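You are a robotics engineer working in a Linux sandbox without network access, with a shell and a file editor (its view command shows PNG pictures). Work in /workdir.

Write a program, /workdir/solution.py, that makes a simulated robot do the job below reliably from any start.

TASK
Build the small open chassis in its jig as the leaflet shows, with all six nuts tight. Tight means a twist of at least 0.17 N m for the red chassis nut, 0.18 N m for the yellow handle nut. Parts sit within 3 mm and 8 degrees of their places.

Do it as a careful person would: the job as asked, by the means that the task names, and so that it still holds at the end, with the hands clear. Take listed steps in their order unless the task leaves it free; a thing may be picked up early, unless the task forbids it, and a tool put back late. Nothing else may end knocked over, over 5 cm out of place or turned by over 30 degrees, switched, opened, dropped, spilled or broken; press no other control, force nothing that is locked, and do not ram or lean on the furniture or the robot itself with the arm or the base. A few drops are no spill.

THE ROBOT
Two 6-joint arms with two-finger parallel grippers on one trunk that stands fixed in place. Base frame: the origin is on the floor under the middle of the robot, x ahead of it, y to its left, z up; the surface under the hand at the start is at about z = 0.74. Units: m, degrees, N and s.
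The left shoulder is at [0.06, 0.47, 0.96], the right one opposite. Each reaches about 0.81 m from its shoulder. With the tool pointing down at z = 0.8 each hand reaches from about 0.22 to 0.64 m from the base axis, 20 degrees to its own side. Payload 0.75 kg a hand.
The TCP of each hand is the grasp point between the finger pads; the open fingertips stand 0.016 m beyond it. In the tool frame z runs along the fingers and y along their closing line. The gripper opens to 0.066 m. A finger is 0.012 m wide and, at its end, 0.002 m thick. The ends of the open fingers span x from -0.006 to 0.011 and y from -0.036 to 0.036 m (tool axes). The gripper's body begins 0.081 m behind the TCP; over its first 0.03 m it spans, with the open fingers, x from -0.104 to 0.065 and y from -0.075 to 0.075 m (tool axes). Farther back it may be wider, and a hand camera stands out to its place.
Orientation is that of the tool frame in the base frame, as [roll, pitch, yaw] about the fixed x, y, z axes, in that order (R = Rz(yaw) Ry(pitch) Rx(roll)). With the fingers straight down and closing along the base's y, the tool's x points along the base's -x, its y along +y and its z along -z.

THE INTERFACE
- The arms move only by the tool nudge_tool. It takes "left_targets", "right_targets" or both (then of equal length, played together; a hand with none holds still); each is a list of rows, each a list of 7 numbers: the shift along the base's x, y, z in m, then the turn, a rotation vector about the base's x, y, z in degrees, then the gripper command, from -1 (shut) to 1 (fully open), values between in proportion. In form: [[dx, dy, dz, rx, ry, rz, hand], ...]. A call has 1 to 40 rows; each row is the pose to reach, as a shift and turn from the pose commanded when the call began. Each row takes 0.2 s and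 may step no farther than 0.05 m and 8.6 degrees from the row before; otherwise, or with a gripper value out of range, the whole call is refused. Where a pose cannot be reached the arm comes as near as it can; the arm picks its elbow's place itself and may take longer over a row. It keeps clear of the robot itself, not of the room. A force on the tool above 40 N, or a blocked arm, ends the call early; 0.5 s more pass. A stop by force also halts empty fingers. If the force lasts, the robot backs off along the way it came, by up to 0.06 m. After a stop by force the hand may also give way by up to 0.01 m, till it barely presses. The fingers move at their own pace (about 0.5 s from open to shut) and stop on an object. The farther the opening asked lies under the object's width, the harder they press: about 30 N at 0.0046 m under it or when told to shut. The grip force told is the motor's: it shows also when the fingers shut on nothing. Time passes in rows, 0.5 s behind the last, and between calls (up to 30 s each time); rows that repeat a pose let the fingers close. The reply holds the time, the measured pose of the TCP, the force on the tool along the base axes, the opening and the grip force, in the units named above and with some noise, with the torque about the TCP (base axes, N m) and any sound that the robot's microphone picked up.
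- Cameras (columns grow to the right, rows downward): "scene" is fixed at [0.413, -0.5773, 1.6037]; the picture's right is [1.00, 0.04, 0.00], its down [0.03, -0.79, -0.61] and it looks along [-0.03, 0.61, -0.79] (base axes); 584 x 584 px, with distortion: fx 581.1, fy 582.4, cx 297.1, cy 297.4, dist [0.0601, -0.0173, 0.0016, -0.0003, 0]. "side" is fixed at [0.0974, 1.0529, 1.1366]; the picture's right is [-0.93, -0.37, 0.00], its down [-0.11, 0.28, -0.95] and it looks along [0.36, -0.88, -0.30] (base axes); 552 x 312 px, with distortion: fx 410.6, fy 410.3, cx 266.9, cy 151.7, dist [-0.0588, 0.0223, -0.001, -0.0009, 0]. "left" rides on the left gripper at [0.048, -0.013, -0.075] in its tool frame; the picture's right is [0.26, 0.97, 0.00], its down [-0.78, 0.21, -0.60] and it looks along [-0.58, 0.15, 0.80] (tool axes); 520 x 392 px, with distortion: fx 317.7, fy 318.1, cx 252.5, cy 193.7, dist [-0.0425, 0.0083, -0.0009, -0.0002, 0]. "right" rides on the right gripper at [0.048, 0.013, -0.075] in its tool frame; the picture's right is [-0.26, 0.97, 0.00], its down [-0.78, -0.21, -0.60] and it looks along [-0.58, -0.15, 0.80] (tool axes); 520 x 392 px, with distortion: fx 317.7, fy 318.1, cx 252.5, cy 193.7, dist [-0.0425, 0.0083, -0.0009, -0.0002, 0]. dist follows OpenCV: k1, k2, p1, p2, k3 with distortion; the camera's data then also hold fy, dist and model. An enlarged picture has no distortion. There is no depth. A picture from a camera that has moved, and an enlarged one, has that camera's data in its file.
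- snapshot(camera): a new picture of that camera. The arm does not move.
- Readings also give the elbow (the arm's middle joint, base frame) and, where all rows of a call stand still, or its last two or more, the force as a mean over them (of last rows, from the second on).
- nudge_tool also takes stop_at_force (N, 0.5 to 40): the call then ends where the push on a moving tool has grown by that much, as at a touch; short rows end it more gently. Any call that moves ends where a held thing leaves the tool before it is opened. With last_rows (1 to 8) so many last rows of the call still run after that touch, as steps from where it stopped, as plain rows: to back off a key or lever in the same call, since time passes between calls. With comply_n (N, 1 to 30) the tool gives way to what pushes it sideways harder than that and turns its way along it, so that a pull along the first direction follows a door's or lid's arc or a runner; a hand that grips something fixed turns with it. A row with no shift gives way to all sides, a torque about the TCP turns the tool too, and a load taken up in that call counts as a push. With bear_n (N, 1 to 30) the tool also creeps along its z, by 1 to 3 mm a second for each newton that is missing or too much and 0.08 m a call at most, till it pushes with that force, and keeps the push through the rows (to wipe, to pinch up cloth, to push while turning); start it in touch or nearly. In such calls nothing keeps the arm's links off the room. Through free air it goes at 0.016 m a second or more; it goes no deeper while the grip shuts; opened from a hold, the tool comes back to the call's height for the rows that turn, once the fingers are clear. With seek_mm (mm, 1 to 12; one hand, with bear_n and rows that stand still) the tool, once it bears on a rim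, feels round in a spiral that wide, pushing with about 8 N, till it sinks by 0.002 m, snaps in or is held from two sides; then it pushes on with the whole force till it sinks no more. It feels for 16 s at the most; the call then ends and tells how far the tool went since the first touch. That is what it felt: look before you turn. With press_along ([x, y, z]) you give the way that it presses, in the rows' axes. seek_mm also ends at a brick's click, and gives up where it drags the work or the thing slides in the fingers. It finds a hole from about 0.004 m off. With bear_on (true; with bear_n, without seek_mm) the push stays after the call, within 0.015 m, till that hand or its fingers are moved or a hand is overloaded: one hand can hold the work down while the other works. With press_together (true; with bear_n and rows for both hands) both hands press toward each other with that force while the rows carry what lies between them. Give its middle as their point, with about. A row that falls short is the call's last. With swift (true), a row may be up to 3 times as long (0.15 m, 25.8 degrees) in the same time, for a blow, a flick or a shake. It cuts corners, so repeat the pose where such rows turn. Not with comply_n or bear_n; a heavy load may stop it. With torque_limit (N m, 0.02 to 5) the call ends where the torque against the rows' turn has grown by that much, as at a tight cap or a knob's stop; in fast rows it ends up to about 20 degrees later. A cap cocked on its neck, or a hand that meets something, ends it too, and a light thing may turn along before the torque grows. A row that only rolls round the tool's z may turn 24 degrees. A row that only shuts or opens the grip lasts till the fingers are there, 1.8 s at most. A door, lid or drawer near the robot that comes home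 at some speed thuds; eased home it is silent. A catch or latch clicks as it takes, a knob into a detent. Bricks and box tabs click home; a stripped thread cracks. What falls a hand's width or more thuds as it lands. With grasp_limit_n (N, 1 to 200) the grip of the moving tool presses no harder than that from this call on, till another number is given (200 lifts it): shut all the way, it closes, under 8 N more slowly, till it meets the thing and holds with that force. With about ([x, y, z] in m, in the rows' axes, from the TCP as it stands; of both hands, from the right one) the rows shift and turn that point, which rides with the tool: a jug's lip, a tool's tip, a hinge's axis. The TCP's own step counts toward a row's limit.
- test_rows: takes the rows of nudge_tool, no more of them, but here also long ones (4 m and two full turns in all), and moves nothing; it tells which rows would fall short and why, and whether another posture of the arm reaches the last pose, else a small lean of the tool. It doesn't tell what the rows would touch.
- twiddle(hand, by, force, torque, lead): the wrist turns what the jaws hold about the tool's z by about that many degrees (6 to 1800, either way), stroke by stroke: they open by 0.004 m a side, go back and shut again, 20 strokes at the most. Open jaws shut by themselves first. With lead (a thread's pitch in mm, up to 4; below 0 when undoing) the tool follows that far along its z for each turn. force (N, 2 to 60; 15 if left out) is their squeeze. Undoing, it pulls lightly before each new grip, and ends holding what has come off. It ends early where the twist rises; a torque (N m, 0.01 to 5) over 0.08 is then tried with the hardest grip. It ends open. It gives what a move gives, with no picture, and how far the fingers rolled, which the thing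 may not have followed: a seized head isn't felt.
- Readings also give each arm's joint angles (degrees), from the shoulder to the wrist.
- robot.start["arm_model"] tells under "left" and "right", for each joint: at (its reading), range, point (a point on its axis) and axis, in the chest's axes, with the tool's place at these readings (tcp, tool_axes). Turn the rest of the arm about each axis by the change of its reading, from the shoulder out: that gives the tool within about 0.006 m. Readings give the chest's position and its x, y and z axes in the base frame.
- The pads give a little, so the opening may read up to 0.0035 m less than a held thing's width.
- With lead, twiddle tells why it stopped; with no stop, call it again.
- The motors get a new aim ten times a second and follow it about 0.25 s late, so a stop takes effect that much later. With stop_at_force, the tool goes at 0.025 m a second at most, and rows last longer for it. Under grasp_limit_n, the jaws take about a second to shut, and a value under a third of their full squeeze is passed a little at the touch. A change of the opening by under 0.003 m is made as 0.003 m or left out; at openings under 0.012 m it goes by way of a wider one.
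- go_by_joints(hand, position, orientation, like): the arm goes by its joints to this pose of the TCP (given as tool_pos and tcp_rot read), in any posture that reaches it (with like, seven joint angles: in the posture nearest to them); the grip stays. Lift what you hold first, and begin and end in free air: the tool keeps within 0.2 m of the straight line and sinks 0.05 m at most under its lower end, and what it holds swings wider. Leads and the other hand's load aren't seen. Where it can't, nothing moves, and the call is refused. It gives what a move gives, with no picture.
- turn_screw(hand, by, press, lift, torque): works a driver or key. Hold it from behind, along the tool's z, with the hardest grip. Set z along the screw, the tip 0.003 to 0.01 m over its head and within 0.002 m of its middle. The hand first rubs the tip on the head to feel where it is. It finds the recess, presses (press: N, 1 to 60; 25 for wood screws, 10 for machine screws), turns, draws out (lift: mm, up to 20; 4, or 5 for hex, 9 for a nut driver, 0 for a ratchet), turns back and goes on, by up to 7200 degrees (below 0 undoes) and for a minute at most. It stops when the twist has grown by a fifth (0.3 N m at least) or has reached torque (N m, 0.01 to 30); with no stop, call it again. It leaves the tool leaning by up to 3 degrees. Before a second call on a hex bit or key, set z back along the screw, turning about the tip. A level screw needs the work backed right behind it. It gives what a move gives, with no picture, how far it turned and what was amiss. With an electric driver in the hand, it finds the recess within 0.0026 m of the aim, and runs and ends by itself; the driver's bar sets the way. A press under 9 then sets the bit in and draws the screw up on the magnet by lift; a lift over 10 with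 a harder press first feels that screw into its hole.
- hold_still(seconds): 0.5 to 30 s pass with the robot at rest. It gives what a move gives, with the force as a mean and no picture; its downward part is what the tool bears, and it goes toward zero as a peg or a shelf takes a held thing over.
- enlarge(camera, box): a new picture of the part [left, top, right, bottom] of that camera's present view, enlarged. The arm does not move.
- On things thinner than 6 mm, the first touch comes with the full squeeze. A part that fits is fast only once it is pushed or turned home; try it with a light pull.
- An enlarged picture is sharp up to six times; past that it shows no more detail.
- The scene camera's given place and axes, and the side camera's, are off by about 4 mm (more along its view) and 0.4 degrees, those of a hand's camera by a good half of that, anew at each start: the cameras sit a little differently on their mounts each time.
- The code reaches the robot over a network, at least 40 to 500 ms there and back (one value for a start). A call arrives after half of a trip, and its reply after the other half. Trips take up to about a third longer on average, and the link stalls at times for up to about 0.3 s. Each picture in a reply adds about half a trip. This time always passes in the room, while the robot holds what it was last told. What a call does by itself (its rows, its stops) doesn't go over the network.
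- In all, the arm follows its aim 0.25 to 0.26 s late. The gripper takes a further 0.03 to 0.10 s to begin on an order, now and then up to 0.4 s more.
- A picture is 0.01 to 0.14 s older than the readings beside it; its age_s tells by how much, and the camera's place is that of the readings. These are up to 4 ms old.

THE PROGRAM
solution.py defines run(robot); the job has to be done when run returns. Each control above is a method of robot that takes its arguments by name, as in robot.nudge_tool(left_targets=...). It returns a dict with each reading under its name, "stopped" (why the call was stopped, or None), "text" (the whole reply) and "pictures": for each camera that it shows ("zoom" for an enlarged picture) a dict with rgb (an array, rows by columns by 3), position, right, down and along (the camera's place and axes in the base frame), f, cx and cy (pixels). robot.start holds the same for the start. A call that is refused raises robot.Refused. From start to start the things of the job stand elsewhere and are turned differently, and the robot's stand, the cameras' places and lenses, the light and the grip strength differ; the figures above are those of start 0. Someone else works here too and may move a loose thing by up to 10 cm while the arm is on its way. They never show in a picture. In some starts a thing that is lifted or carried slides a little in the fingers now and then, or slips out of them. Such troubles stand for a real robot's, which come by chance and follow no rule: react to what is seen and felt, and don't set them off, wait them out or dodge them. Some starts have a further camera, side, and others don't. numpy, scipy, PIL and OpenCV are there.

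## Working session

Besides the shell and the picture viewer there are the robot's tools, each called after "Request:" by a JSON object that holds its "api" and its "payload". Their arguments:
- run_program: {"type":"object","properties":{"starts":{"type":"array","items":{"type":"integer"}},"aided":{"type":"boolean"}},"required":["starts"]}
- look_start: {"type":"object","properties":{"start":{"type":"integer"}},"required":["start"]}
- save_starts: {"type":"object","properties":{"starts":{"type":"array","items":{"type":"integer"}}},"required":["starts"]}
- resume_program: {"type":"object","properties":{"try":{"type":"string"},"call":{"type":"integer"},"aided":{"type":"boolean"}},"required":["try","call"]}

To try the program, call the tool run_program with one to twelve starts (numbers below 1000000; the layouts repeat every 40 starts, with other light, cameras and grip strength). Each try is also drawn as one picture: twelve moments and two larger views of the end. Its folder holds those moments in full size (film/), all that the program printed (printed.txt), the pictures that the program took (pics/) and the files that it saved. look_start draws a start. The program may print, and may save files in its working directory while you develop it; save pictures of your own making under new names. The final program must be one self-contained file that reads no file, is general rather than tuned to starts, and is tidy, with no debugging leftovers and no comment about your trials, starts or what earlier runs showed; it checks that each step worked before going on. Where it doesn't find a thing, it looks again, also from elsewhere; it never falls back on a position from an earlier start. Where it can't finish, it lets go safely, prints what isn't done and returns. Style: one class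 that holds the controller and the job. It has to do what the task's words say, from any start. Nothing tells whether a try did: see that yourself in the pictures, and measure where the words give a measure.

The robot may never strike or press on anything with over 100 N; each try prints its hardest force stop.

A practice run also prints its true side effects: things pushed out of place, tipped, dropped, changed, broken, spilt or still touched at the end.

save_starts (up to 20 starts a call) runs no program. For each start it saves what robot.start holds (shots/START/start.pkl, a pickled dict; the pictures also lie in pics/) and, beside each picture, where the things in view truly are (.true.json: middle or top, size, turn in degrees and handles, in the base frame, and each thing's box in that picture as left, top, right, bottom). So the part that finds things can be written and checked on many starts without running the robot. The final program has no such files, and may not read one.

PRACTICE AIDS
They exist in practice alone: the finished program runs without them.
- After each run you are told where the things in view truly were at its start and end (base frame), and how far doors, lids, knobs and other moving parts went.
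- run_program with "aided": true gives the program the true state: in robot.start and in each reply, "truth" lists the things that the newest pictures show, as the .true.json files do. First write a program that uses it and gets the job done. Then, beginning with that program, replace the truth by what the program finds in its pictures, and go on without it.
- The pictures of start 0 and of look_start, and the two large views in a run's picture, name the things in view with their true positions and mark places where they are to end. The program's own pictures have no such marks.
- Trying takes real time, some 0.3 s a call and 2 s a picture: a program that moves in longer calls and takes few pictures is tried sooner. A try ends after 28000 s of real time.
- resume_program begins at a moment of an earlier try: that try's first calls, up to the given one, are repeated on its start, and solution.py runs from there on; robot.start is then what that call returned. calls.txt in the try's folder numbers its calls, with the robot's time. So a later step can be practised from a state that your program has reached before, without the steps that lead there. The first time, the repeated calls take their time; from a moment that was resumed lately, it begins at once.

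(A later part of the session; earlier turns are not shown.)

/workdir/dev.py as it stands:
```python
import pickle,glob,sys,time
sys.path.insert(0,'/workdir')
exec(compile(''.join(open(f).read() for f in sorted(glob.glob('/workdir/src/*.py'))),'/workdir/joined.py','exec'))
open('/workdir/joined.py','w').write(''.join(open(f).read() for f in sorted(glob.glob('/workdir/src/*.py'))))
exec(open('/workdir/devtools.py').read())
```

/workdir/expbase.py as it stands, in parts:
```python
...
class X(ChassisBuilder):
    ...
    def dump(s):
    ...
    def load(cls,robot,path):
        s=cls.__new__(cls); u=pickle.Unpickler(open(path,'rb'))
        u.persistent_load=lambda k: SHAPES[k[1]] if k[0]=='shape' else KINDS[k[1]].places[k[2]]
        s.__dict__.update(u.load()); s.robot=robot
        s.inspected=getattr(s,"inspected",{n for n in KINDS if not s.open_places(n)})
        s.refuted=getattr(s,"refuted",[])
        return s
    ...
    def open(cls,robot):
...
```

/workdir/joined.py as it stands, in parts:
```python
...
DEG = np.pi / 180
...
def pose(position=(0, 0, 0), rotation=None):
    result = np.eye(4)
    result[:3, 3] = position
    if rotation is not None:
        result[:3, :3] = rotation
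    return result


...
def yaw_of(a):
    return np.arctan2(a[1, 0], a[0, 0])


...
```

```bash
cd /workdir && cat src/f4_handling.py
```

```text
    # ------------------------------------------------------------ travelling

    def lowest(self, arm, q):
        """How far over the table the hand and its load are in a posture."""
        gripper, camera, _, *load = self.moving_bodies(arm, q)
        return min(apply(body.pose, body.shape.cloud)[:, 2].min() for body in (gripper, camera, *load)) - TABLE

    def route(self, arm, goal):
        """A path that leads up, across over the tops of all loose parts, and down to a posture; None if none is clear."""
        other = self.other(arm)
        scene = obstacles(self.furniture() + self.standing() + self.arm_bodies(other) + ([other.held] if other.held else []))
        needs = [max(CRUISE - self.lowest(arm, q), 0) for q in (arm.q, goal)]
        routes = []
        for first, last, fold in itertools.product((0, 0.04, 0.08, 0.16), (0, 0.04, 0.08, 0.16), (0, 0.35, 0.7, 1)):
            up, down = hoist(arm.q, needs[0] + first), hoist(goal, needs[1] + last)[::-1]
            routes.append((up, [up[-1], folded(up[-1], fold), folded(down[0], fold), down[0]], down))
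        routes.sort(key=lambda legs: leg_lengths(sum(legs, [])).sum())
        for room, (up, across, down) in itertools.product((14 * MM, 6 * MM), routes):
            postures = sweep(across, 0.02)
            postures = [postures[k] for k in np.argsort(np.arange(len(postures)) * 0.618034 % 1)]
            if all(leeway(q) > -2 * DEG and self.lowest(arm, q) > CRUISE - 0.01
                   and clearance(self.moving_bodies(arm, q), scene, 0.02) > room for q in postures):
                return [q for leg in (up, across, down) if leg_lengths(leg).sum() > MM for q in sweep(leg)] + [goal]
        return None

    def travel(self, arm, goal, gap=None):
        """Goes to a posture, and there sets the fingers to a gap."""
        arm.base = moved(arm.shoulder, arm.errors[6:12])
        self.update_tool(arm)
        path = self.route(arm, goal)
        if path is None:
            raise RuntimeError(f"the {arm.hand} arm finds no clear way")
        self.follow(arm, path, learn=0.2)
        self.expect(arm, self.tool_at(arm, goal), 0.02)
        if gap is not None and abs(gap - arm.gap) > 2 * MM:
            self.set_gap(arm, gap)

    def parkings(self, arm):
        """Folded postures out of the way; those first that hide least of the table's middle from the fixed cameras."""
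        middle = level_grid(np.arange(0.3, 0.66, 0.03), np.arange(-0.24, 0.3, 0.03)) + EZ * (TABLE + 0.05)
        postures = [np.array([np.sign(arm.base[1, 3]) * swing, -35, 125, 0, 80, 0]) * DEG for swing in (60, 90, 30, 0)]
        return sorted(postures, key=lambda q: sum(hidden(middle, eye.pose[:3, 3], world_solids(self.arm_bodies(arm, q))).sum()
                                                  for eye in self.eyes.values()))

    def park(self, arm):
        if np.abs(arm.q - arm.parking).max() > 5 * DEG:
            self.travel(arm, arm.parking)

    # ------------------------------------------------------------ measuring

    def fit(self, views, movers, start=3 * MM):
        """Fits the views' eyes, what is built so far, and the movers, each of which comes with its doubt."""
        built = [part for part in self.placed() if not any(part is body for body, _ in movers)]
        movers = movers + [(part, on_table(0.5 * MM, 0.6 * DEG)) for part in built]
        bodies = [body for body, _ in movers]
        priors = [(thing, thing.pose, doubt) for thing, doubt in movers + [(view.eye, view.eye.doubt) for view in views]]
        return fit_edges(views, [self.jig] + bodies, priors, [self.leaflet] + self.standing(*bodies), start)

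    def correct(self, arm, eye):
        """Sets the arm's whole frame off so that its camera is where it was measured; this holds nearby."""
        held = arm.held and arm.held.pose
        arm.base = eye.pose @ inverse(self.tool_at(arm, eye.q) @ arm.mount) @ arm.base
        if arm.held:
            arm.grasp = inverse(self.tool_at(arm, eye.q)) @ held
        self.update_tool(arm)

    def confirm(self, arm, part):
        """Finds a part anew from above it, since it or its neighbours may have been moved."""
        before, spots = part.pose, self.table_spots(2.5 * MM)
        views = [self.look(arm.hand), self.look_round("scene", core_of(part), 0.13)]
        self.doubt_parts(self.loose(), views)
        self.forget(part)
        guesses = [new_body(part.kind, before) for _ in range(2)]
        for view, guess in zip(views, guesses):
            fit_edges([view], [guess], [(guess, before, lying_doubt(part, 8 * MM, 8 * DEG))], self.masks(), 5 * MM)
        found = [guess for guess in guesses if guess.match > MATCHED]
        for view in views:
            found += self.candidates(view, spots[norm(spots - before[:3, 3] * [1, 1, 0] - EZ * TABLE) < 0.13], False)
        known = len(self.parts)
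        self.adopt(found, views, MATCHED + 0.06)
        near = [new for new in self.parts[known:] if new.kind == part.kind and norm((new.pose - before)[:3, 3]) < 12 * MM]
        if not near:
            self.refute(part)
            raise RuntimeError(f"the {KINDS[part.kind].title} is not where it was")
        self.forget(near[0])
        self.parts.append(part)
        part.pose = min(near[0].pose @ like_turns(part.kind), key=lambda turned: norm(difference(turned, before)[3:]))

    def locate(self, arm, part, start):
        """Measures a loose part and its neighbours with the hand's own camera, and sees which way up a nut lies."""
        view = self.look(arm.hand, box_corners(part), 0.012 + start)
        near = [other for other in self.loose() if other is not part and in_picture(view, project(view, box_corners(other))[0]).any()]
        doubt = lying_doubt(part, 2 * start, 6 * DEG)
        self.fit([view], [(part, doubt)] + [(other, on_table(3 * MM, 3 * DEG)) for other in near], start)
        self.correct(arm, view.eye)
        if KINDS[part.kind].nut:
            flipped = new_body(part.kind, part.pose @ pose(EZ * part.shape.high, rot_x(np.pi)))
            fit_edges([view], [flipped], [(flipped, flipped.pose, doubt)], self.masks(part), start)
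            if flipped.match > max(part.match + 0.04, MATCHED):
                part.pose = flipped.pose
                raise RuntimeError(f"the {KINDS[part.kind].title} lies the other way up")
        if part.match < 0.37:
            raise RuntimeError(f"the hand's camera does not see the {KINDS[part.kind].title}")

    def sight_part(self, arm, part, doubt):
        """Measures the hand's camera against a part that the other hand holds."""
        view = self.look(arm.hand, box_corners(part), doubt + 0.01)
        expected, eyes = view.eye.pose, []
        for shift in (-0.5, 0, 0.5):
            view.eye = Record(pose=expected @ pose(EZ * shift * doubt), q=arm.q)
            aim_roughly(view, part, doubt)
            fit_edges([view], [part], [(view.eye, view.eye.pose, in_space(doubt / 2, 3 * DEG))], start=4 * MM)
            eyes.append(view.eye)
        eye = max(eyes, key=lambda eye: eye.match)
        if eye.match < 0.35:
            raise RuntimeError(f"the {arm.hand} hand's camera does not see the {KINDS[part.kind].title}")
        self.correct(arm, eye)

    def slips(self, arm, before, views):
        """Where the held part fits the views if it has slid or swung in the fingers, or has sunk down its pegs."""
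        tips, name = arm.tool @ pose(FINGERTIP), arm.held.kind
        swung = [new_body(name, tips @ pose(np.array([x, 0, z]) * MM, rot_y(tilt * DEG)) @ inverse(tips) @ before)
                 for x, z, tilt in itertools.product((-16, -8, 0, 8, 16), (-8, 0, 8), (-24, -12, 0, 12, 24))]
        sunk = [new_body(name, before @ pose(EZ * height * MM)) for height in range(-12, 5, 2)]
        for bodies, start in ((swung, 4 * MM), (sunk, MM)):
            for body in bodies:
                fit_edges(views, [body], [(body, body.pose, in_space(4 * MM, 6 * DEG))], self.masks(), start)
        return swung + sunk

    def measure(self, arm, part, goal, thorough=False):
        """Measures a part in or at the hand against the jig and what is built in it, with every camera that sees it.
        Where it is not found at once, or if asked to be thorough, it also tries slips in the fingers."""
        points, before = np.vstack([box_corners(part), box_corners(new_body(part.kind, goal))]), part.pose
        views = [self.look(camera, points, 0.03) for camera in (arm.hand, *self.eyes)]
        self.fit(views, [(part, in_space(2 * MM, 2 * DEG))])
        if arm.held and (thorough or part.match < FOUND):
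            part.pose = max([part, *self.slips(arm, before, views)], key=sureness).pose
            self.fit(views, [(part, in_space(2 * MM, 2 * DEG))], 1.1 * MM)
        if part.match < 0.35:
            part.pose = before
            raise RuntimeError(f"the cameras do not see the {KINDS[part.kind].title} where it should be")
        self.correct(arm, views[0].eye)
        for eye in self.eyes.values():
            eye.doubt = eye.covariance + in_space(0.1 * MM, 0.005 * DEG)

    def seat_for(self, name, nominal):
        """A nominal seat, shifted and turned onto the pegs as they stand."""
        holes = apply(nominal, KINDS[name].holes)
        pegs = [(peg, part) for part in self.placed() for peg in apply(part.pose, KINDS[part.kind].pegs)]
        mates = [min(pegs, key=lambda peg: norm((peg[0] - hole)[:2])) for hole in holes] if name != "foot" else []
        if not mates:
            return nominal
        ends = np.array([peg for peg, _ in mates])
        heading = np.arctan2(*(ends[-1] - ends[0])[1::-1]) if len(ends) > 1 else yaw_of(mates[0][1].pose)
        turn = 0 if KINDS[name].nut else wrap(heading - yaw_of(nominal), np.pi / 2)
        return moved(nominal, np.r_[(ends - holes).mean(0)[:2], 0, 0, 0, turn])

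    def home_for(self, name, nominal):
        """Where a part is to end. A second rail is set off like the first, so that their pegs keep their distance."""
        kind, across = KINDS[name], nominal[:3, 1]
        twins = self.placed(name) if len(kind.holes) > 1 and len(kind.pegs) else []
        return pose(1.3 * across * sum(across @ (twin.pose - self.jig.pose @ twin.place)[:3, 3] for twin in twins)) @ nominal

    @staticmethod
    def height_over(part, seat):
        """How far the higher of the part's holes is over its seat."""
        return apply(part.pose, KINDS[part.kind].holes)[:, 2].max() - seat[2, 3]

    # ------------------------------------------------------------ taking and leaving

    def pick(self, carry):
        arm, part = carry.arm, carry.source.part
        self.park(self.other(arm))
        self.focus, grasp, tips = core_of(part), inverse(part.pose) @ carry.take, pose(FINGERTIP)
        gap, q = carry.width + 2 * carry.source.play, self.joints_to(arm, carry.take)
        postures = sorted(self.viewpoints(arm, self.focus, (0.22, 0.27, 0.33)), key=lambda other: leg_lengths([q, other])[0])
        self.travel(arm, next((other for other in postures[:6] if self.route(arm, other)), hoist(q, CRUISE)[-1]), FULL_GAP)
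        self.confirm(arm, part)
        if (clearance(self.hand_bodies(arm, part.pose @ grasp, gap), self.scene(part)) < 0
                or leeway(self.joints_to(arm, part.pose @ grasp)) < -DEG):
            raise RuntimeError(f"the {KINDS[part.kind].title} cannot be taken as planned")
        self.set_gap(arm, gap)
        self.travel(arm, self.joints_to(arm, backed(part.pose @ grasp, 0.048)))
        self.locate(arm, part, 4 * MM)
        goal = part.pose @ grasp @ tips
        self.move(arm, backed(part.pose @ grasp, 0.033), raised(part.pose @ grasp, 5 * MM), step=0.012)
        self.expect(arm, raised(part.pose @ grasp, 5 * MM), 6 * MM)
        self.settle(arm, tips, goal, 0.02, 1.2 * MM)
        self.dip(arm, tips, goal[2, 3] + 0.5 * MM)
        self.expect(arm, part.pose @ grasp, 6.5 * MM)
        self.seize(carry, grasp)
        self.rise(arm, 0.03)

    def seize(self, carry, grasp):
        """Shuts the fingers on a part; the grasp is the tool's pose as planned, in the part's frame."""
        arm, part = carry.arm, carry.source.part
        self.set_gap(arm, 0, rows=4, grasp_limit_n=200)
        if not carry.width - 4 * MM < arm.gap < carry.width + 3 * MM:
            raise RuntimeError(f"the fingers did not close on the {KINDS[part.kind].title}")
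        centred = inverse(arm.tool) @ part.pose
        centred[1, 3] -= apply(centred, grasp[:3, 3])[1]
        arm.held, arm.grasp, arm.carry = part, centred, carry

    def hand_over(self, giver, carry):
        """Passes the held part to the other hand, whose camera finds it first. The empty hand then backs away."""
        part, taker, grasp = giver.held, carry.arm, inverse(carry.source.where) @ carry.take
        self.travel(giver, carry.source.posture)
        self.set_gap(taker, carry.width + 2 * OPEN_PLAY)
        self.travel(taker, self.joints_to(taker, part.pose @ grasp @ STAND_OFF))
        try:
            for share, doubt in ((0.5, 0.025), (0, 8 * MM)):
                self.sight_part(taker, part, doubt)
                self.close_in(taker, between(part.pose @ grasp, part.pose @ grasp @ STAND_OFF, share), 2 * MM)
            self.seize(carry, grasp)
            giver.held = None
        finally:
            empty, width = (giver, giver.carry.width) if taker.held else (taker, carry.width)
            self.set_gap(empty, width + 2 * OPEN_PLAY, rows=3)
            self.move(empty, empty.tool @ STAND_OFF, step=0.012)

    def deliver(self, arm):
        """Takes the held part to its place, or to a spot on the table; if it is held so that neither can be done, the other
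        hand takes it over."""
        part, rests = arm.held, KINDS[arm.held.kind].rests
        self.park(self.other(arm))
        landing = self.landing(arm, rests[:1])
        arm.carry.tries += 1
        if landing is None and arm.carry.tries < 4:
            self.rise(arm, max(CRUISE - self.lowest(arm, arm.q), 0.01))
            self.measure(arm, part, part.pose, True)
            carry = self.meeting(arm)
            if carry:
                return self.hand_over(arm, carry)
        landing = landing or self.landing(arm, rests)
        if landing is None:
            raise RuntimeError(f"the {KINDS[part.kind].title} cannot be put down anywhere")
        if landing.place is None:
            self.put_down(arm, landing.goal)
        else:
            self.insert(arm, landing.goal)
        if arm.carry.tries == 1:
            self.shun(arm.carry, -1)

    def put_down(self, arm, goal):
        self.travel(arm, self.joints_to(arm, raised(goal, 0.015) @ inverse(arm.grasp)))
        with contextlib.suppress(RuntimeError):
            self.measure(arm, arm.held, goal)
        self.move(arm, raised(goal, 4 * MM) @ inverse(arm.grasp), raised(goal, -1.5 * MM) @ inverse(arm.grasp), step=4 * MM)
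        part = self.release(arm, goal)
        self.locate(arm, part, 4 * MM)

    def insert(self, arm, nominal):
        """Sets the held part over its pegs or pocket, sees that it has entered, and lowers it onto its seat."""
        part, kind = arm.held, KINDS[arm.held.kind]
        self.travel(arm, self.joints_to(arm, raised(nominal, kind.depth + 0.012) @ inverse(arm.grasp)))
        self.measure(arm, part, nominal, arm.carry.tries > 1)
        for attempt, probe in enumerate(PROBES):
            if self.enter(arm, nominal, probe, attempt > 0):
                break
            self.move(arm, raised(arm.tool, 8 * MM), step=4 * MM)
            self.measure(arm, part, nominal, attempt == 1)
        else:
            raise RuntimeError(f"the {kind.title} does not enter its place")
        seat = self.seat_for(part.kind, nominal)
        self.push_home(arm, raised(seat, NUT_RUN - 1.5 * MM) if kind.nut else self.home_for(part.kind, nominal))
        self.release(arm, raised(seat, NUT_RUN - 2 * MM) if kind.nut else seat)
        self.measure(arm, part, seat)
        part.place, part.tight, part.tries = self.place_of(part), False, []
        if part.place is None:
            raise RuntimeError(f"the {kind.title} has not stayed in its place")
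        part.pose = pose([*part.pose[:2, 3], (part.pose if kind.nut else seat)[2, 3]], rot_z(yaw_of(part.pose)))

    def enter(self, arm, nominal, probe, rubbing):
        """Lines the held part up just over its pegs, or by a probe's offset beside them, dips it, and may rub it about on
        their tips. Tells whether it has entered."""
        part, kind = arm.held, KINDS[arm.held.kind]
        for count in range(4):
            tips, before = raised(self.seat_for(part.kind, nominal), kind.depth), part.pose
            self.settle(arm, arm.grasp, pose(probe) @ tips, kind.lever, 0.35 * MM)
            if count and norm(difference(part.pose, before) * [1, 1, 1, 0.1, 0.1, 0.1]) < 3 * MM:
                break
            self.measure(arm, part, nominal)
        for depth in (3 * MM, 5 * MM):
            self.dip(arm, arm.grasp, tips[2, 3] - depth)
            self.measure(arm, part, nominal)
            if not -ENTERED < self.height_over(part, tips) < -0.4 * MM:
                break
        if rubbing and self.height_over(part, tips) > -ENTERED:
            self.wriggle(arm, arm.grasp, raised(tips, -5 * MM), kind.lever, 2 * MM)
            self.measure(arm, part, nominal)
        return self.height_over(part, tips) < -ENTERED

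    def push_home(self, arm, home):
        """Slides the held part down its pegs; where it catches, it is wriggled and pressed ever harder."""
        part, kind = arm.held, KINDS[arm.held.kind]
        for attempt in range(6):
            height, effort = self.height_over(part, home), min(attempt, 3) * MM
            if height > 1.2 * MM:
                if attempt:
                    self.wriggle(arm, arm.grasp, raised(home, height - 2 * MM - effort), kind.lever, effort)
                self.move(arm, raised(home, -1.5 * MM - effort) @ inverse(arm.grasp), step=6 * MM)
                self.measure(arm, part, home)
            if self.height_over(part, home) <= 1.2 * MM + 0.3 * effort:
                return
        raise RuntimeError(f"the {kind.title} does not go down onto its seat")

    def release(self, arm, where):
        """Lets go of the held part, which is to stay where it is said to be, and lifts the hand off it."""
        part, arm.held = arm.held, None
        part.pose, self.focus = where, where[:3, 3]
        self.set_gap(arm, arm.carry.width + 2 * RELEASE_PLAY, rows=3)
        self.withdraw(arm)
        return part
```

```bash
cd /workdir && python3 - <<'E'
import json,glob
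for n in (20,21,22):
    T={}
    for f in glob.glob(f'shots/{n}/pics/*.true.json'):
        for t in json.load(open(f))['things']: T[tuple(t['centre'])]=t
    print(n,len(T))
    for t in T.values(): print('  ',t['name'] if 'name' in t else t.keys(),t['centre'],t.get('turn',t.get('yaw')))
E
grep -n "def true_bodies" -A14 devtools.py
```

```text
20 16
   chassis foot [0.252, 0.323, 0.773] -146.0
   chassis foot [0.244, -0.032, 0.773] -180.0
   chassis foot [0.205, -0.108, 0.773] 146.0
   long black rail [0.327, 0.228, 0.755] 0.0
   black cross rail [0.465, 0.347, 0.791] -13.0
   silver upright [0.22, 0.069, 0.77] -168.0
   blue board carrier [0.389, -0.184, 0.748] -10.0
   long black rail [0.404, 0.288, 0.755] 1.0
   black cross rail [0.373, 0.423, 0.791] 1.0
   silver upright [0.374, 0.542, 0.77] 128.0
   blue board carrier [0.388, -0.254, 0.748] 16.0
   orange carrying handle [0.366, -0.121, 0.758] -8.0
   red chassis nut [0.618, -0.234, 0.747] 115.0
   red chassis nut [0.244, -0.206, 0.747] -33.0
   red chassis nut [0.501, -0.339, 0.747] -19.0
   red chassis nut [0.306, -0.391, 0.747] 37.0
21 16
   chassis foot [0.241, 0.022, 0.773] 117.0
   chassis foot [0.203, 0.26, 0.773] 78.0
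   chassis foot [0.21, -0.229, 0.773] -46.0
   chassis foot [0.281, -0.31, 0.773] 120.0
   long black rail [0.298, 0.17, 0.755] -3.0
   black cross rail [0.339, 0.307, 0.791] 6.0
   silver upright [0.431, 0.178, 0.77] -148.0
   blue board carrier [0.34, -0.244, 0.748] 22.0
   long black rail [0.337, 0.234, 0.755] -7.0
   black cross rail [0.517, 0.338, 0.791] 6.0
   silver upright [0.215, 0.335, 0.77] 165.0
   blue board carrier [0.545, -0.343, 0.748] 17.0
   orange carrying handle [0.286, -0.157, 0.758] -3.0
   red chassis nut [0.413, -0.378, 0.747] -33.0
   red chassis nut [0.367, -0.389, 0.747] 93.0
   red chassis nut [0.264, -0.388, 0.747] -158.0
22 16
   chassis foot [0.248, 0.008, 0.773] -19.0
   chassis foot [0.211, 0.133, 0.773] -56.0
   chassis foot [0.241, 0.062, 0.773] -62.0
   chassis foot [0.286, -0.191, 0.773] -166.0
   long black rail [0.218, 0.366, 0.755] 85.0
   black cross rail [0.403, 0.4, 0.791] 12.0
   silver upright [0.277, 0.371, 0.77] -38.0
   blue board carrier [0.311, -0.13, 0.748] 9.0
   long black rail [0.361, 0.313, 0.755] 6.0
   black cross rail [0.385, 0.491, 0.791] -32.0
   silver upright [0.229, 0.211, 0.77] 50.0
   blue board carrier [0.487, -0.18, 0.748] 162.0
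   orange carrying handle [0.317, -0.052, 0.758] -9.0
   red chassis nut [0.34, -0.329, 0.747] 7.0
   red chassis nut [0.294, -0.269, 0.747] 26.0
   red chassis nut [0.541, -0.254, 0.747] -23.0
19:def true_bodies(things):
20-    return [new_body(NAMES[t['name']],pose([*t['centre'][:2],0.74],rot_z(t['yaw']*DEG))) for t in things if t['name'] in NAMES]
21-_logf=[None]
22-def log(*a):
23-    if _logf[0] is None: _logf[0]=open('log.txt','w')
24-    print(*a,file=_logf[0],flush=True)
```

```bash
cd /workdir && cat > /tmp/j.py <<'E'
from dbg import *
JP=pickle.load(open('jigs.pkl','rb')); print(type(JP))
JP=dict(enumerate(JP)) if not isinstance(JP,dict) else JP
for n in range(20,32):
    fs=sorted(glob.glob(f'runs/038_start{n}/state_*'),key=lambda f:int(f.split('state_')[1].split('_')[0]))
    for f in fs:
        s=X.load(Record(),f)
        if s.jig is not None: JP[n]=s.jig.pose; print(n,s.jig.pose[:3,3].round(3),round(yaw_of(s.jig.pose)/DEG)); break
pickle.dump(JP,open('jigs.pkl','wb'))
E
cp /tmp/j.py j0.py; OMP_NUM_THREADS=1 python3 j0.py; (OMP_NUM_THREADS=1 timeout 550 python3 p1.py 20 21 22 23 24 25 > /tmp/p1a.txt 2>&1 &  OMP_NUM_THREADS=1 timeout 550 python3 p1.py 26 27 28 29 30 31 > /tmp/p1b.txt 2>&1; wait); cat /tmp/p1a.txt /tmp/p1b.txt
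```

```text
<class 'dict'>
20 [0.38 0.05 0.74] 0
21 [ 0.38 -0.01  0.74] 0
22 [0.38 0.1  0.74] 0
23 [ 0.53 -0.01  0.74] 0
24 [0.43 0.05 0.74] 0
25 [0.47 0.06 0.74] 0
26 [ 0.42 -0.11  0.74] 0
27 [0.48 0.14 0.74] 0
28 [0.43 0.1  0.74] 0
29 [0.48 0.06 0.74] 0
30 [ 0.48 -0.01  0.74] 0
31 [0.44 0.01 0.74] 0
20 [380.  54.] 24 park [60, -60] | foot r0.9/l5/q86,53 l0.6/l-0/q144,50 l3.5/l25/q55,103s r2.5/l30/q145,50 | long l0.2/l5/q115,60 l0.1/l-0/q118,82 | cross l0.7/l15/q118,51 l0.6/l5/q138,101 | red r0.2/l5/q97,53 [l25:45] r0.1/l-0/q140,76 [l0:315] r3.2/l45/q84,50 [l0:315] r2.0/l30/q134,54 [l0:315] | carrier r1.6/l10/q123,57 r4.4/l35/q118,43 | upright r0.6/l5/q58,67 l0.1/l-0/q126,90 | handle r1.0/l20/q103,57 | yellow r0.1/l-0/q147,57 [r0:315] r3.1/l40/q136,53 [l0:315]
21 [380.  -5.] 16 park [0, -90] | foot l0.8/l5/q86,70 r0.5/l-0/q137,66 l1.6/l-10/q137,79s r1.5/l-10/q130,81s | long l0.7/l15/q121,52 l0.8/l10/q129,85 | cross l0.5/l10/q102,90 l4.7/l40/q90,41 | red r2.0/l30/q131,51 [l0:315] r0.1/l-0/q148,64 [r0:315] r0.7/l15/q136,54 [l0:315] r0.1/l-0/q147,91 [r0:315] | carrier r1.6/l10/q96,52 r1.6/l10/q130,78 | upright l0.1/l-0/q88,76 l0.1/l-5/q147,77> r0.1/l-0/q74,78 | handle r0.4/l10/q116,58 | yellow r1.8/l25/q147,54 [l0:315] r0.1/l-0/q147,75 [r0:315]
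22 [377. 100.] 45 park [90, -60] | foot l1.0/l10/q97,52 r0.5/l-0/q118,62 l0.7/l-5/q75,86 l1.5/l-10/q110,103s | long l0.2/l-0/q123,69 l13.3/l-10/q152,101s | cross l0.6/l10/q132,69 l0.6/l10/q136,112 | red r0.5/l15/q88,55 [l10:45] r0.1/l-0/q129,60 [l0:315] r0.3/l-0/q128,71> l0.3/l-5/q78,82 [l0:315] r3.2/l40/q133,50 [l0:315] | carrier r2.6/l25/q93,49 r2.1/l-0/q102,109> l2.6/l25/q52,111 | upright l0.2/l10/q151,65 l0.1/l-5/q125,95 | handle l0.3/l10/q57,88 | yellow r0.5/l10/q150,57 [l0:315] r0.1/l-0/q146,92> l0.2/l5/q59,101 [l0:315]
23 [534. -11.] 14 park [60, -90] | foot l2.0/l25/q77,48s r1.9/l30/q57,53 l0.6/l-0/q110,50 r0.5/l-0/q111,58 | long l10.1/l45/q116,39 l1.3/l20/q94,49 | cross l0.6/l15/q85,51 l0.5/l10/q103,76> r0.5/l10/q82,56 | red r0.1/l-0/q103,80> l1.5/l30/q64,51 [l60:40] r1.2/l25/q55,50 [r45:45] r2.4/l35/q128,52 [l0:315] r0.1/l-0/q114,56 [r0:315] | carrier r4.6/l40/q73,43 r2.0/l20/q104,50 | upright l1.3/l30/q56,64 l0.0/l-0/q127,65> r0.9/l25/q80,65 | handle r3.1/l40/q110,52 | yellow r0.1/l-0/q114,64> l0.6/l20/q84,57 [l20:45] r0.5/l15/q126,55 [r15:45]
24 [430.  54.] 21 park [90, -60] | foot r1.0/l15/q104,48 l0.5/l-0/q94,65 r0.5/l-0/q125,67 l1.6/l20/q58,114s | long l0.5/l10/q137,54 l0.6/l-0/q96,63 | cross l1.6/l20/q115,49 l0.5/l10/q126,94 | red r0.5/l15/q91,55 [r10:45] r0.1/l-0/q121,71> l0.1/l-0/q67,63 [l0:315] r0.1/l-0/q126,65 [r0:315] r2.5/l35/q132,53 [l0:315] | carrier r1.9/l15/q111,49 r2.0/l-0/q131,89> l1.6/l10/q79,81 | upright l1.8/l30/q128,61 l0.1/l-0/q132,78 | handle r1.6/l30/q102,57 | yellow r0.4/l10/q143,60 [r10:45] r0.1/l-0/q137,74> l0.1/l-0/q70,75 [l0:315]
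25 [472.  57.] 18 park [90, -60] | foot r1.8/l20/q107,49s l0.5/l5/q106,57 l1.0/l15/q98,50 l0.5/l-0/q131,87 | long l1.4/l20/q121,49 l0.6/l15/q84,83 | cross l2.4/l30/q121,49 l0.5/l10/q122,86 | red r1.0/l25/q96,56 [r35:45] r0.1/l-0/q105,62> l0.2/l5/q68,57 [l0:315] r2.5/l40/q54,99 [r0:315] r3.2/l40/q124,49 [l0:315] | carrier r2.5/l30/q74,48 r2.1/l-0/q101,96> l1.5/l10/q63,73 | upright r1.0/l25/q68,63 l0.1/l-0/q77,67 | handle r2.8/l40/q95,56 | yellow r0.7/l15/q137,55 [r15:45] r0.1/l-0/q128,66> l0.1/l-0/q64,64 [l0:315]
26 [ 418. -109.] 18 park [90, -60] | foot r1.2/l15/q128,47 r0.5/l-0/q114,64 r0.9/l-10/q142,73 l0.1/l5/q142,61> r0.5/l-0/q86,107 | long r1.6/l25/q48,83 l1.3/l20/q111,55 | cross l0.9/l15/q103,53 l0.6/l10/q104,100> r0.7/l15/q53,108 | red r0.6/l15/q126,53 [l35:45] r0.1/l-0/q137,62 [r0:315] r0.8/l-5/q68,72 [r0:315] r0.1/l-0/q133,106 [r0:315] | carrier r1.6/l10/q130,80 r1.8/l-5/q69,71 | upright r0.5/l15/q85,64 l0.0/l-0/q130,77> r0.1/l-0/q70,92 | handle r0.1/l-0/q123,69 | yellow r0.4/l10/q140,57 [r10:45] r0.1/l-0/q133,89 [r0:315]
27 [480. 140.] 30 park [30, -60] | foot l1.6/l20/q115,50s l0.5/l-0/q138,59 l0.4/l-0/q121,65 l1.2/l20/q58,115 | long l0.4/l10/q125,54 l0.3/l-5/q94,75 | cross l0.5/l10/q75,57 l0.4/l10/q121,98 | red r2.6/l40/q67,48 [l50:45] r1.0/l20/q136,53 [l0:315] r0.9/l25/q54,80> l0.1/l-0/q73,63 [l0:315] r0.1/l-0/q123,59> l0.1/l-0/q74,98 [l0:315] | carrier r2.1/l5/q55,88> l1.6/l10/q77,74 r3.4/l10/q46,85> l1.5/l10/q77,89 | upright l0.9/l25/q99,65 l0.1/l-0/q78,81 | handle l1.3/l25/q54,82 | yellow r2.4/l35/q128,58 [l15:45] r0.1/l-0/q123,63> l0.1/l-0/q64,78 [l0:315]
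28 [426. 102.] 31 park [0, -60] | foot l1.4/l15/q125,49s l0.5/l-0/q87,59 l0.5/l-0/q117,76 r0.0/l-0/q116,62> l0.5/l-0/q77,105 | long l0.2/l5/q133,60 l0.4/l5/q111,91 | cross l0.5/l10/q122,58 l0.5/l10/q118,104 | red l0.8/l20/q87,57 [l25:45] r0.2/l5/q99,57 [l0:315] r0.1/l-0/q83,76> l0.1/l-0/q63,75 [l0:315] r0.1/l-0/q116,76> l0.1/l-0/q63,103 [l0:315] | carrier r3.8/l35/q99,44 r2.1/l-0/q68,79> l1.6/l10/q85,93 | upright l1.0/l20/q156,65 l0.0/l-0/q136,89 | handle r0.1/l-0/q140,72> l0.1/l-0/q74,65 | yellow r1.0/l15/q144,52 [l10:45] r0.1/l-0/q136,72> l0.1/l-0/q74,86 [l0:315]
29 [483.  55.] 20 park [60, -60] | foot r1.8/l25/q88,53s l0.5/l5/q136,52 r0.5/l-0/q109,52 r0.1/l-0/q116,57> l0.5/l-0/q68,84 | long l1.6/l25/q111,49 l0.1/l-0/q117,59 | cross l2.7/l35/q98,49 l0.5/l10/q98,83 | red r1.2/l25/q105,52 [r40:45] r0.1/l-0/q121,64> l0.3/l5/q68,51 [l10:45] r0.2/l5/q138,59 [r0:315] r0.1/l-0/q126,64> l0.1/l-0/q60,82 [l0:315] | carrier r2.7/l25/q97,47 r2.1/l-0/q70,65> l1.6/l10/q91,69 | upright l3.3/l45/q122,60 l0.1/l5/q124,69 | handle r3.1/l40/q106,53 | yellow r0.9/l15/q136,52 [r20:45] r0.1/l-0/q126,64> l0.1/l-0/q60,60 [l0:315]
30 [485. -14.] 13 park [60, -90] | foot l1.2/l20/q59,51 r0.9/l15/q65,53 l1.0/l-0/q136,65s r0.5/l-0/q87,73 | long l3.6/l40/q117,46 l0.6/l15/q121,54 | cross l0.5/l10/q102,64 l0.5/l10/q78,89> r0.5/l10/q86,72 | red r0.1/l-0/q105,60> l0.7/l20/q90,56 [l35:45] r0.5/l15/q70,55 [r10:45] r1.5/l25/q136,51 [l0:315] r0.1/l-0/q124,72 [r0:315] | carrier r2.8/l30/q89,49 r1.8/l5/q145,52 | upright l0.7/l15/q135,61 l0.0/l-0/q132,63> r0.3/l10/q74,63 | handle r1.4/l25/q111,56 | yellow r3.0/l40/q122,55 [l10:45] r0.2/l5/q128,55 [r0:315]
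31 [444.   5.] 14 park [60, 0] | foot r0.7/l10/q129,55 l0.5/l5/q100,52 l2.0/l20/q143,50s l0.6/l-5/q114,76 | long l1.5/l25/q122,50 l0.2/l5/q102,59 | cross l0.5/l10/q90,92> r0.5/l10/q89,77 l0.6/l5/q142,78 | red r0.3/l10/q129,57 [r10:45] r0.1/l-0/q144,65> l0.2/l5/q75,52 [l10:45] r0.2/l-0/q97,77 [r0:315] r1.6/l25/q143,54 [l0:315] | carrier r1.6/l10/q102,61 r3.2/l25/q144,45 | upright l0.0/l-0/q121,64> r0.2/l5/q81,64 l0.1/l5/q80,68 | handle r1.1/l20/q75,55 | yellow r0.2/l5/q138,63 [r0:315] r2.8/l35/q133,51 [l0:315]
```

```bash
cd /workdir && cat src/f5_nuts.py src/f6_job.py
```

```text
    # ------------------------------------------------------------ turning nuts

    @staticmethod
    def nut_tools(centre, lean, yaws):
        """Tool poses round a nut whose underside is at the centre; an upright tool only rolls from one to the next."""
        pad = np.array([3.5 * np.sin(lean), 0, 13]) * MM
        return [pose(centre + EZ * NUT_GRIP - turn @ pad, turn) for turn in (tool_turn(yaw, lean) for yaw in yaws)]

    def best_strokes(self, nut):
        """The hand, the lean and the clockwise run of yaws for turning a nut: from one of its flats to the next if that
        can be, then with room to spare, without raising the shoulder, and as long as can be. What has failed counts for less.
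        A stretched arm jitters, so the long strokes of an upright hand need a well bent elbow."""
        seat, scene, step = (self.jig.pose @ nut.place)[:3, 3], self.scene(nut), 2 * DEG
        gap, yaws, best = KINDS[nut.kind].holds[0].width + 7 * MM, -step * np.arange(180), Record(worth=10 * DEG, arm=None)
        for arm, lean in itertools.product(self.arms.values(), np.array([0, *range(10, 61, 5)]) * DEG):
            tools = self.nut_tools(seat + EZ * 3 * MM, lean, yaws)
            q = np.array([self.joints_to(arm, tool) for tool in tools])
            q_above = self.rough_joints(arm, np.array([backed(tool, 0.035) for tool in tools]))
            elbow = np.minimum(q[:, 2] - (33 if lean else 46) * DEG, q_above[:, 2] - 26 * DEG)
            room, change = np.minimum(leeway(q) - 2 * DEG, elbow / 3) / DEG * MM, q - np.roll(q, 1, 0)
            room[np.abs(change).max(1) > 3 * step] = 0
            for k in np.nonzero(room > 0)[0]:
                room[k] = min(room[k], clearance(self.hand_bodies(arm, tools[k], gap), scene) - 2 * MM)
            for margin, sinking in itertools.product(np.array([0, 1, 2, 3]) * MM, (True, False)):
                tight = np.nonzero(np.tile((room <= margin) | sinking & (change[:, 1] < -0.01 * DEG), 2))[0]
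                k = np.diff(tight).argmax()
                span = (tight[k + 1] - tight[k] - 2) * step
                worth = min(span, FLAT) + margin / MM * 0.8 * DEG + 0.02 * span - 0.05 * lean + 3 * DEG * sinking
                worth -= 8 * DEG * nut.tries.count((arm.hand, lean))
                if worth > best.worth:
                    best = Record(worth=worth, arm=arm, lean=lean, gap=gap, start=-step * (tight[k] + 1), span=span)
        if best.arm is None:
            raise RuntimeError(f"no hand can turn the {KINDS[nut.kind].title}")
        spare = best.span % FLAT if best.span > FLAT else 0
        best.start, best.span = best.start - spare / 2, best.span - spare
        best.lead = PITCH * max(best.span, FLAT) / (2 * np.pi)
        return best

    def swing(self, strokes, centre, first, last, learn=0.0):
        """Turns the hand about a nut from one angle of the stroke to another; tells the twist felt against it.
        While the fingers grip, the shoulder bears down on the nut, lest the hand's jitter lift a foot out of its pocket."""
        arm, swift = strokes.arm, bool(strokes.lean == 0 and abs(last - first) > 2 * FLAT)
        angles = first + np.sign(last - first) * paced(abs(last - first), (21 if swift else 7.6) * DEG)
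        path = [self.joints_to(arm, tool) + BEARING * (arm.grip == -1)
                for tool in self.nut_tools(centre, strokes.lean, strokes.start - angles)]
        self.follow(arm, path + path[-1:], learn=learn, swift=swift)
        return arm.torque[2]

    def let_go(self, strokes):
        """Opens the fingers from a nut, still half bearing on it."""
        strokes.arm.grip = grip_for(strokes.gap)
        self.play(strokes.arm, [strokes.arm.aim - BEARING / 2] * 2)

    def swing_back(self, strokes, centre):
        self.let_go(strokes)
        self.swing(strokes, centre, strokes.span, 0, learn=0.2)
        self.close_in(strokes.arm, *self.nut_tools(centre, strokes.lean, [strokes.start]), 3.5 * MM)

    def line_up(self, strokes, nut, angle):
        """Measures the nut and brings the open fingers round it, at an angle of the stroke."""
        self.measure(strokes.arm, nut, self.jig.pose @ nut.place)
        self.close_in(strokes.arm, *self.nut_tools(nut.pose[:3, 3], strokes.lean, [strokes.start - angle]), 2.2 * MM)

    def nut_height(self, nut):
        return nut.pose[2, 3] - (self.jig.pose @ nut.place)[2, 3]

    def run_down(self, strokes, nut):
        """Spins a nut down its thread with a light grip till it is nearly seated or sinks no more."""
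        stalls = 0
        while stalls < 3:
            height = self.nut_height(nut)
            count = int(min(height - 0.6 * len(nut.tries) * MM, 2 * MM) / strokes.lead)
            if count < 1:
                return
            for _ in range(count):
                self.set_gap(strokes.arm, 0, rows=1, grasp_limit_n=RUNNING_GRIP)
                self.swing(strokes, nut.pose[:3, 3], 0, strokes.span)
                if strokes.arm.gap < 0.75 * KINDS[nut.kind].holds[0].width:
                    raise RuntimeError(f"the fingers have slipped off the {KINDS[nut.kind].title}")
                nut.pose = raised(nut.pose, -0.8 * strokes.lead)
                self.swing_back(strokes, nut.pose[:3, 3])
            self.line_up(strokes, nut, 0)
            if height - self.nut_height(nut) < 0.3 * count * strokes.lead:
                if self.nut_height(nut) < SEATED:
                    return
                stalls += 1
                self.shake_down(strokes, nut)

    def shake_down(self, strokes, nut):
        """Wriggles a nut while bearing on it, so that it finds its thread, and a lifted foot its pocket."""
        arm, centre = strokes.arm, pose(nut.pose[:3, 3])
        self.set_gap(arm, 0, rows=3, grasp_limit_n=200)
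        self.wriggle(arm, inverse(arm.tool) @ centre, raised(centre, -5 * MM), 0.05, 4 * MM)
        self.let_go(strokes)
        self.line_up(strokes, nut, 0)

    def pull_tight(self, strokes, nut):
        """Turns a nut on in small steps with the hardest grip, till the twist beyond the joints' friction is ample,
        or the nut forces the fingers apart, or it has held against several strokes. Tells whether it came to that."""
        arm, centre, held = strokes.arm, nut.pose[:3, 3], 0
        steps = list(itertools.pairwise(np.linspace(0, strokes.span, int(strokes.span / (7.6 * DEG)) + 2)))
        friction = max(self.swing(strokes, centre, first, last) for first, last in steps[:6])
        self.swing(strokes, centre, steps[:6][-1][1], 0)
        for _ in range(int((max(self.nut_height(nut), 0) + 0.8 * MM) / PITCH * 2 * np.pi / strokes.span) + 1):
            self.set_gap(arm, 0, rows=3, grasp_limit_n=200)
            least, most = arm.gap, 0
            for first, last in steps:
                twist = self.swing(strokes, centre, first, last) - friction
                least, most = min(least, arm.gap), max(most, twist)
                if twist > AMPLE_TWIST or (twist > FELT_TWIST and arm.gap > least + 0.6 * MM):
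                    return True
                if arm.gap < 0.8 * KINDS[nut.kind].holds[0].width:
                    return False
            held += most > FELT_TWIST
            if held == 4:
                return True
            nut.pose = raised(nut.pose, -np.clip(self.nut_height(nut), 0, 0.8 * strokes.lead))
            centre = nut.pose[:3, 3]
            self.swing_back(strokes, centre)
        return False

    def tighten(self, nut):
        """Comes down on the nut in mid stroke, where there is most room, rehearses the stroke, and turns the nut tight."""
        strokes, seat = self.best_strokes(nut), self.jig.pose @ nut.place
        arm, self.focus, middle = strokes.arm, seat[:3, 3], strokes.span / 2
        nut.tries = nut.tries + [(arm.hand, strokes.lean)]
        self.park(self.other(arm))
        tool = self.nut_tools(nut.pose[:3, 3], strokes.lean, [strokes.start - middle])[0]
        self.travel(arm, self.joints_to(arm, backed(tool, 0.035)), strokes.gap)
        self.line_up(strokes, nut, middle)
        for first, last in itertools.pairwise((middle, 0, strokes.span, 0)):
            self.swing(strokes, nut.pose[:3, 3], first, last, learn=0.3)
        self.line_up(strokes, nut, 0)
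        self.run_down(strokes, nut)
        resisted = self.pull_tight(strokes, nut)
        self.let_go(strokes)
        self.withdraw(arm)
        self.measure(arm, nut, seat)
        nut.tight = resisted and self.nut_height(nut) < min(0.7 + 0.5 * len(nut.tries), 2.5) * MM
        if not nut.tight:
            raise RuntimeError(f"the {KINDS[nut.kind].title} has not come tight")
    # ------------------------------------------------------------ the leaflet's steps

    def prepare(self):
        """Finds the jig and the leaflet, measures cameras and arms against the jig, and finds the parts."""
        for arm in self.arms.values():
            self.take_aim(arm)
            self.calibrate_mount(arm)
        for k, camera in itertools.product(range(4), self.eyes):
            for arm in self.arms.values():
                arm.parking = self.parkings(arm)[k]
                self.follow(arm, sweep([arm.q, arm.parking]), learn=0.2)
            self.jig = self.find_jig(camera)
            if self.jig.match > MATCHED:
                break
        else:
            raise RuntimeError("the jig is not in sight")
        self.leaflet = new_body("leaflet", self.jig.pose @ pose([0.12, 0, 0]))
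        self.calibrate_eyes()
        self.find_leaflet()
        for arm in self.arms.values():
            self.calibrate_arm(arm)
            self.park(arm)
        self.survey()
        self.prepared = True

    def take_stock(self):
        """After a setback: frees and lifts the hands, and looks at what has become of the parts."""
        focus = self.focus
        for arm in self.arms.values():
            if arm.held and not self.holds(arm):
                focus = arm.tool[:3, 3]
                self.forget(arm.held)
                arm.held = None
        for arm in self.arms.values():
            if not arm.held and arm.grip < -0.99:
                self.set_gap(arm, arm.gap + 2 * OPEN_PLAY, rows=3)
            if self.lowest(arm, arm.q) < CRUISE - 0.01:
                self.rise(arm, CRUISE - self.lowest(arm, arm.q))
        if not any(arm.held for arm in self.arms.values()):
            self.survey(focus)

    def inspect(self, name):
        """Ends a step of the leaflet: with the hands out of the way, the fixed cameras must show the topmost parts in place."""
        for arm in self.arms.values():
            self.park(arm)
        self.inspected.add(name)
        self.focus, count, topmost = self.jig.pose[:3, 3], len(self.parts), self.topmost()
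        self.doubt_parts(topmost, [self.look(camera, [box_corners(part) for part in topmost]) for camera in self.eyes])
        if len(self.parts) < count:
            raise RuntimeError("a part is no longer in its place")

    def next_step(self):
        """Does what comes next by the leaflet, and tells whether there was anything to do."""
        holders = [arm for arm in self.arms.values() if arm.held]
        slack = [part for part in self.placed() if KINDS[part.kind].nut and not part.tight]
        name = next((name for name in KINDS if self.open_places(name) or name not in self.inspected), None)
        if holders:
            self.deliver(holders[0])
        elif slack:
            self.tighten(slack[0])
        elif name and not self.open_places(name):
            self.inspect(name)
        elif name and not self.loose(name):
            raise RuntimeError(f"a {KINDS[name].title} is not to be found")
        elif name:
            carry = self.plan(name)
            self.shun(carry, 1)
            self.pick(carry)
        return bool(holders or slack or name)

    def build(self):
        """Works through the steps, taking stock after each setback, and ends with free hands."""
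        idle, done = 0, 0
        while idle < 24:
            try:
                if not self.prepared:
                    self.prepare()
                elif self.upset:
                    self.take_stock()
                elif not self.next_step():
                    break
                self.upset = False
            except (RuntimeError, ValueError, self.robot.Refused) as setback:
                self.report(setback)
                self.upset = True
            progress = sum(1 + part.tight for part in self.placed())
            idle, done = (0, progress) if progress > done else (idle + 1, done)
        self.leave()

    def report(self, setback):
        print(f"Setback: {setback}")

    def leave(self):
        """Puts down what is still held, takes the hands away, and says what is not done."""
        for arm in self.arms.values():
            try:
                if arm.held:
                    arm.carry.tries = 3
                    self.deliver(arm)
                if self.prepared:
                    self.park(arm)
            except (RuntimeError, ValueError, self.robot.Refused) as setback:
                self.report(setback)
        undone = [f"{len(self.open_places(name))} x {kind.title} not in place" for name, kind in KINDS.items() if self.open_places(name)]
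        undone += [f"{KINDS[part.kind].title} not tight" for part in self.placed() if KINDS[part.kind].nut and not part.tight]
        print("Not done: " + "; ".join(undone) if undone else "The chassis is built and its six nuts are tight.")


def run(robot):
    ChassisBuilder(robot).build()
```

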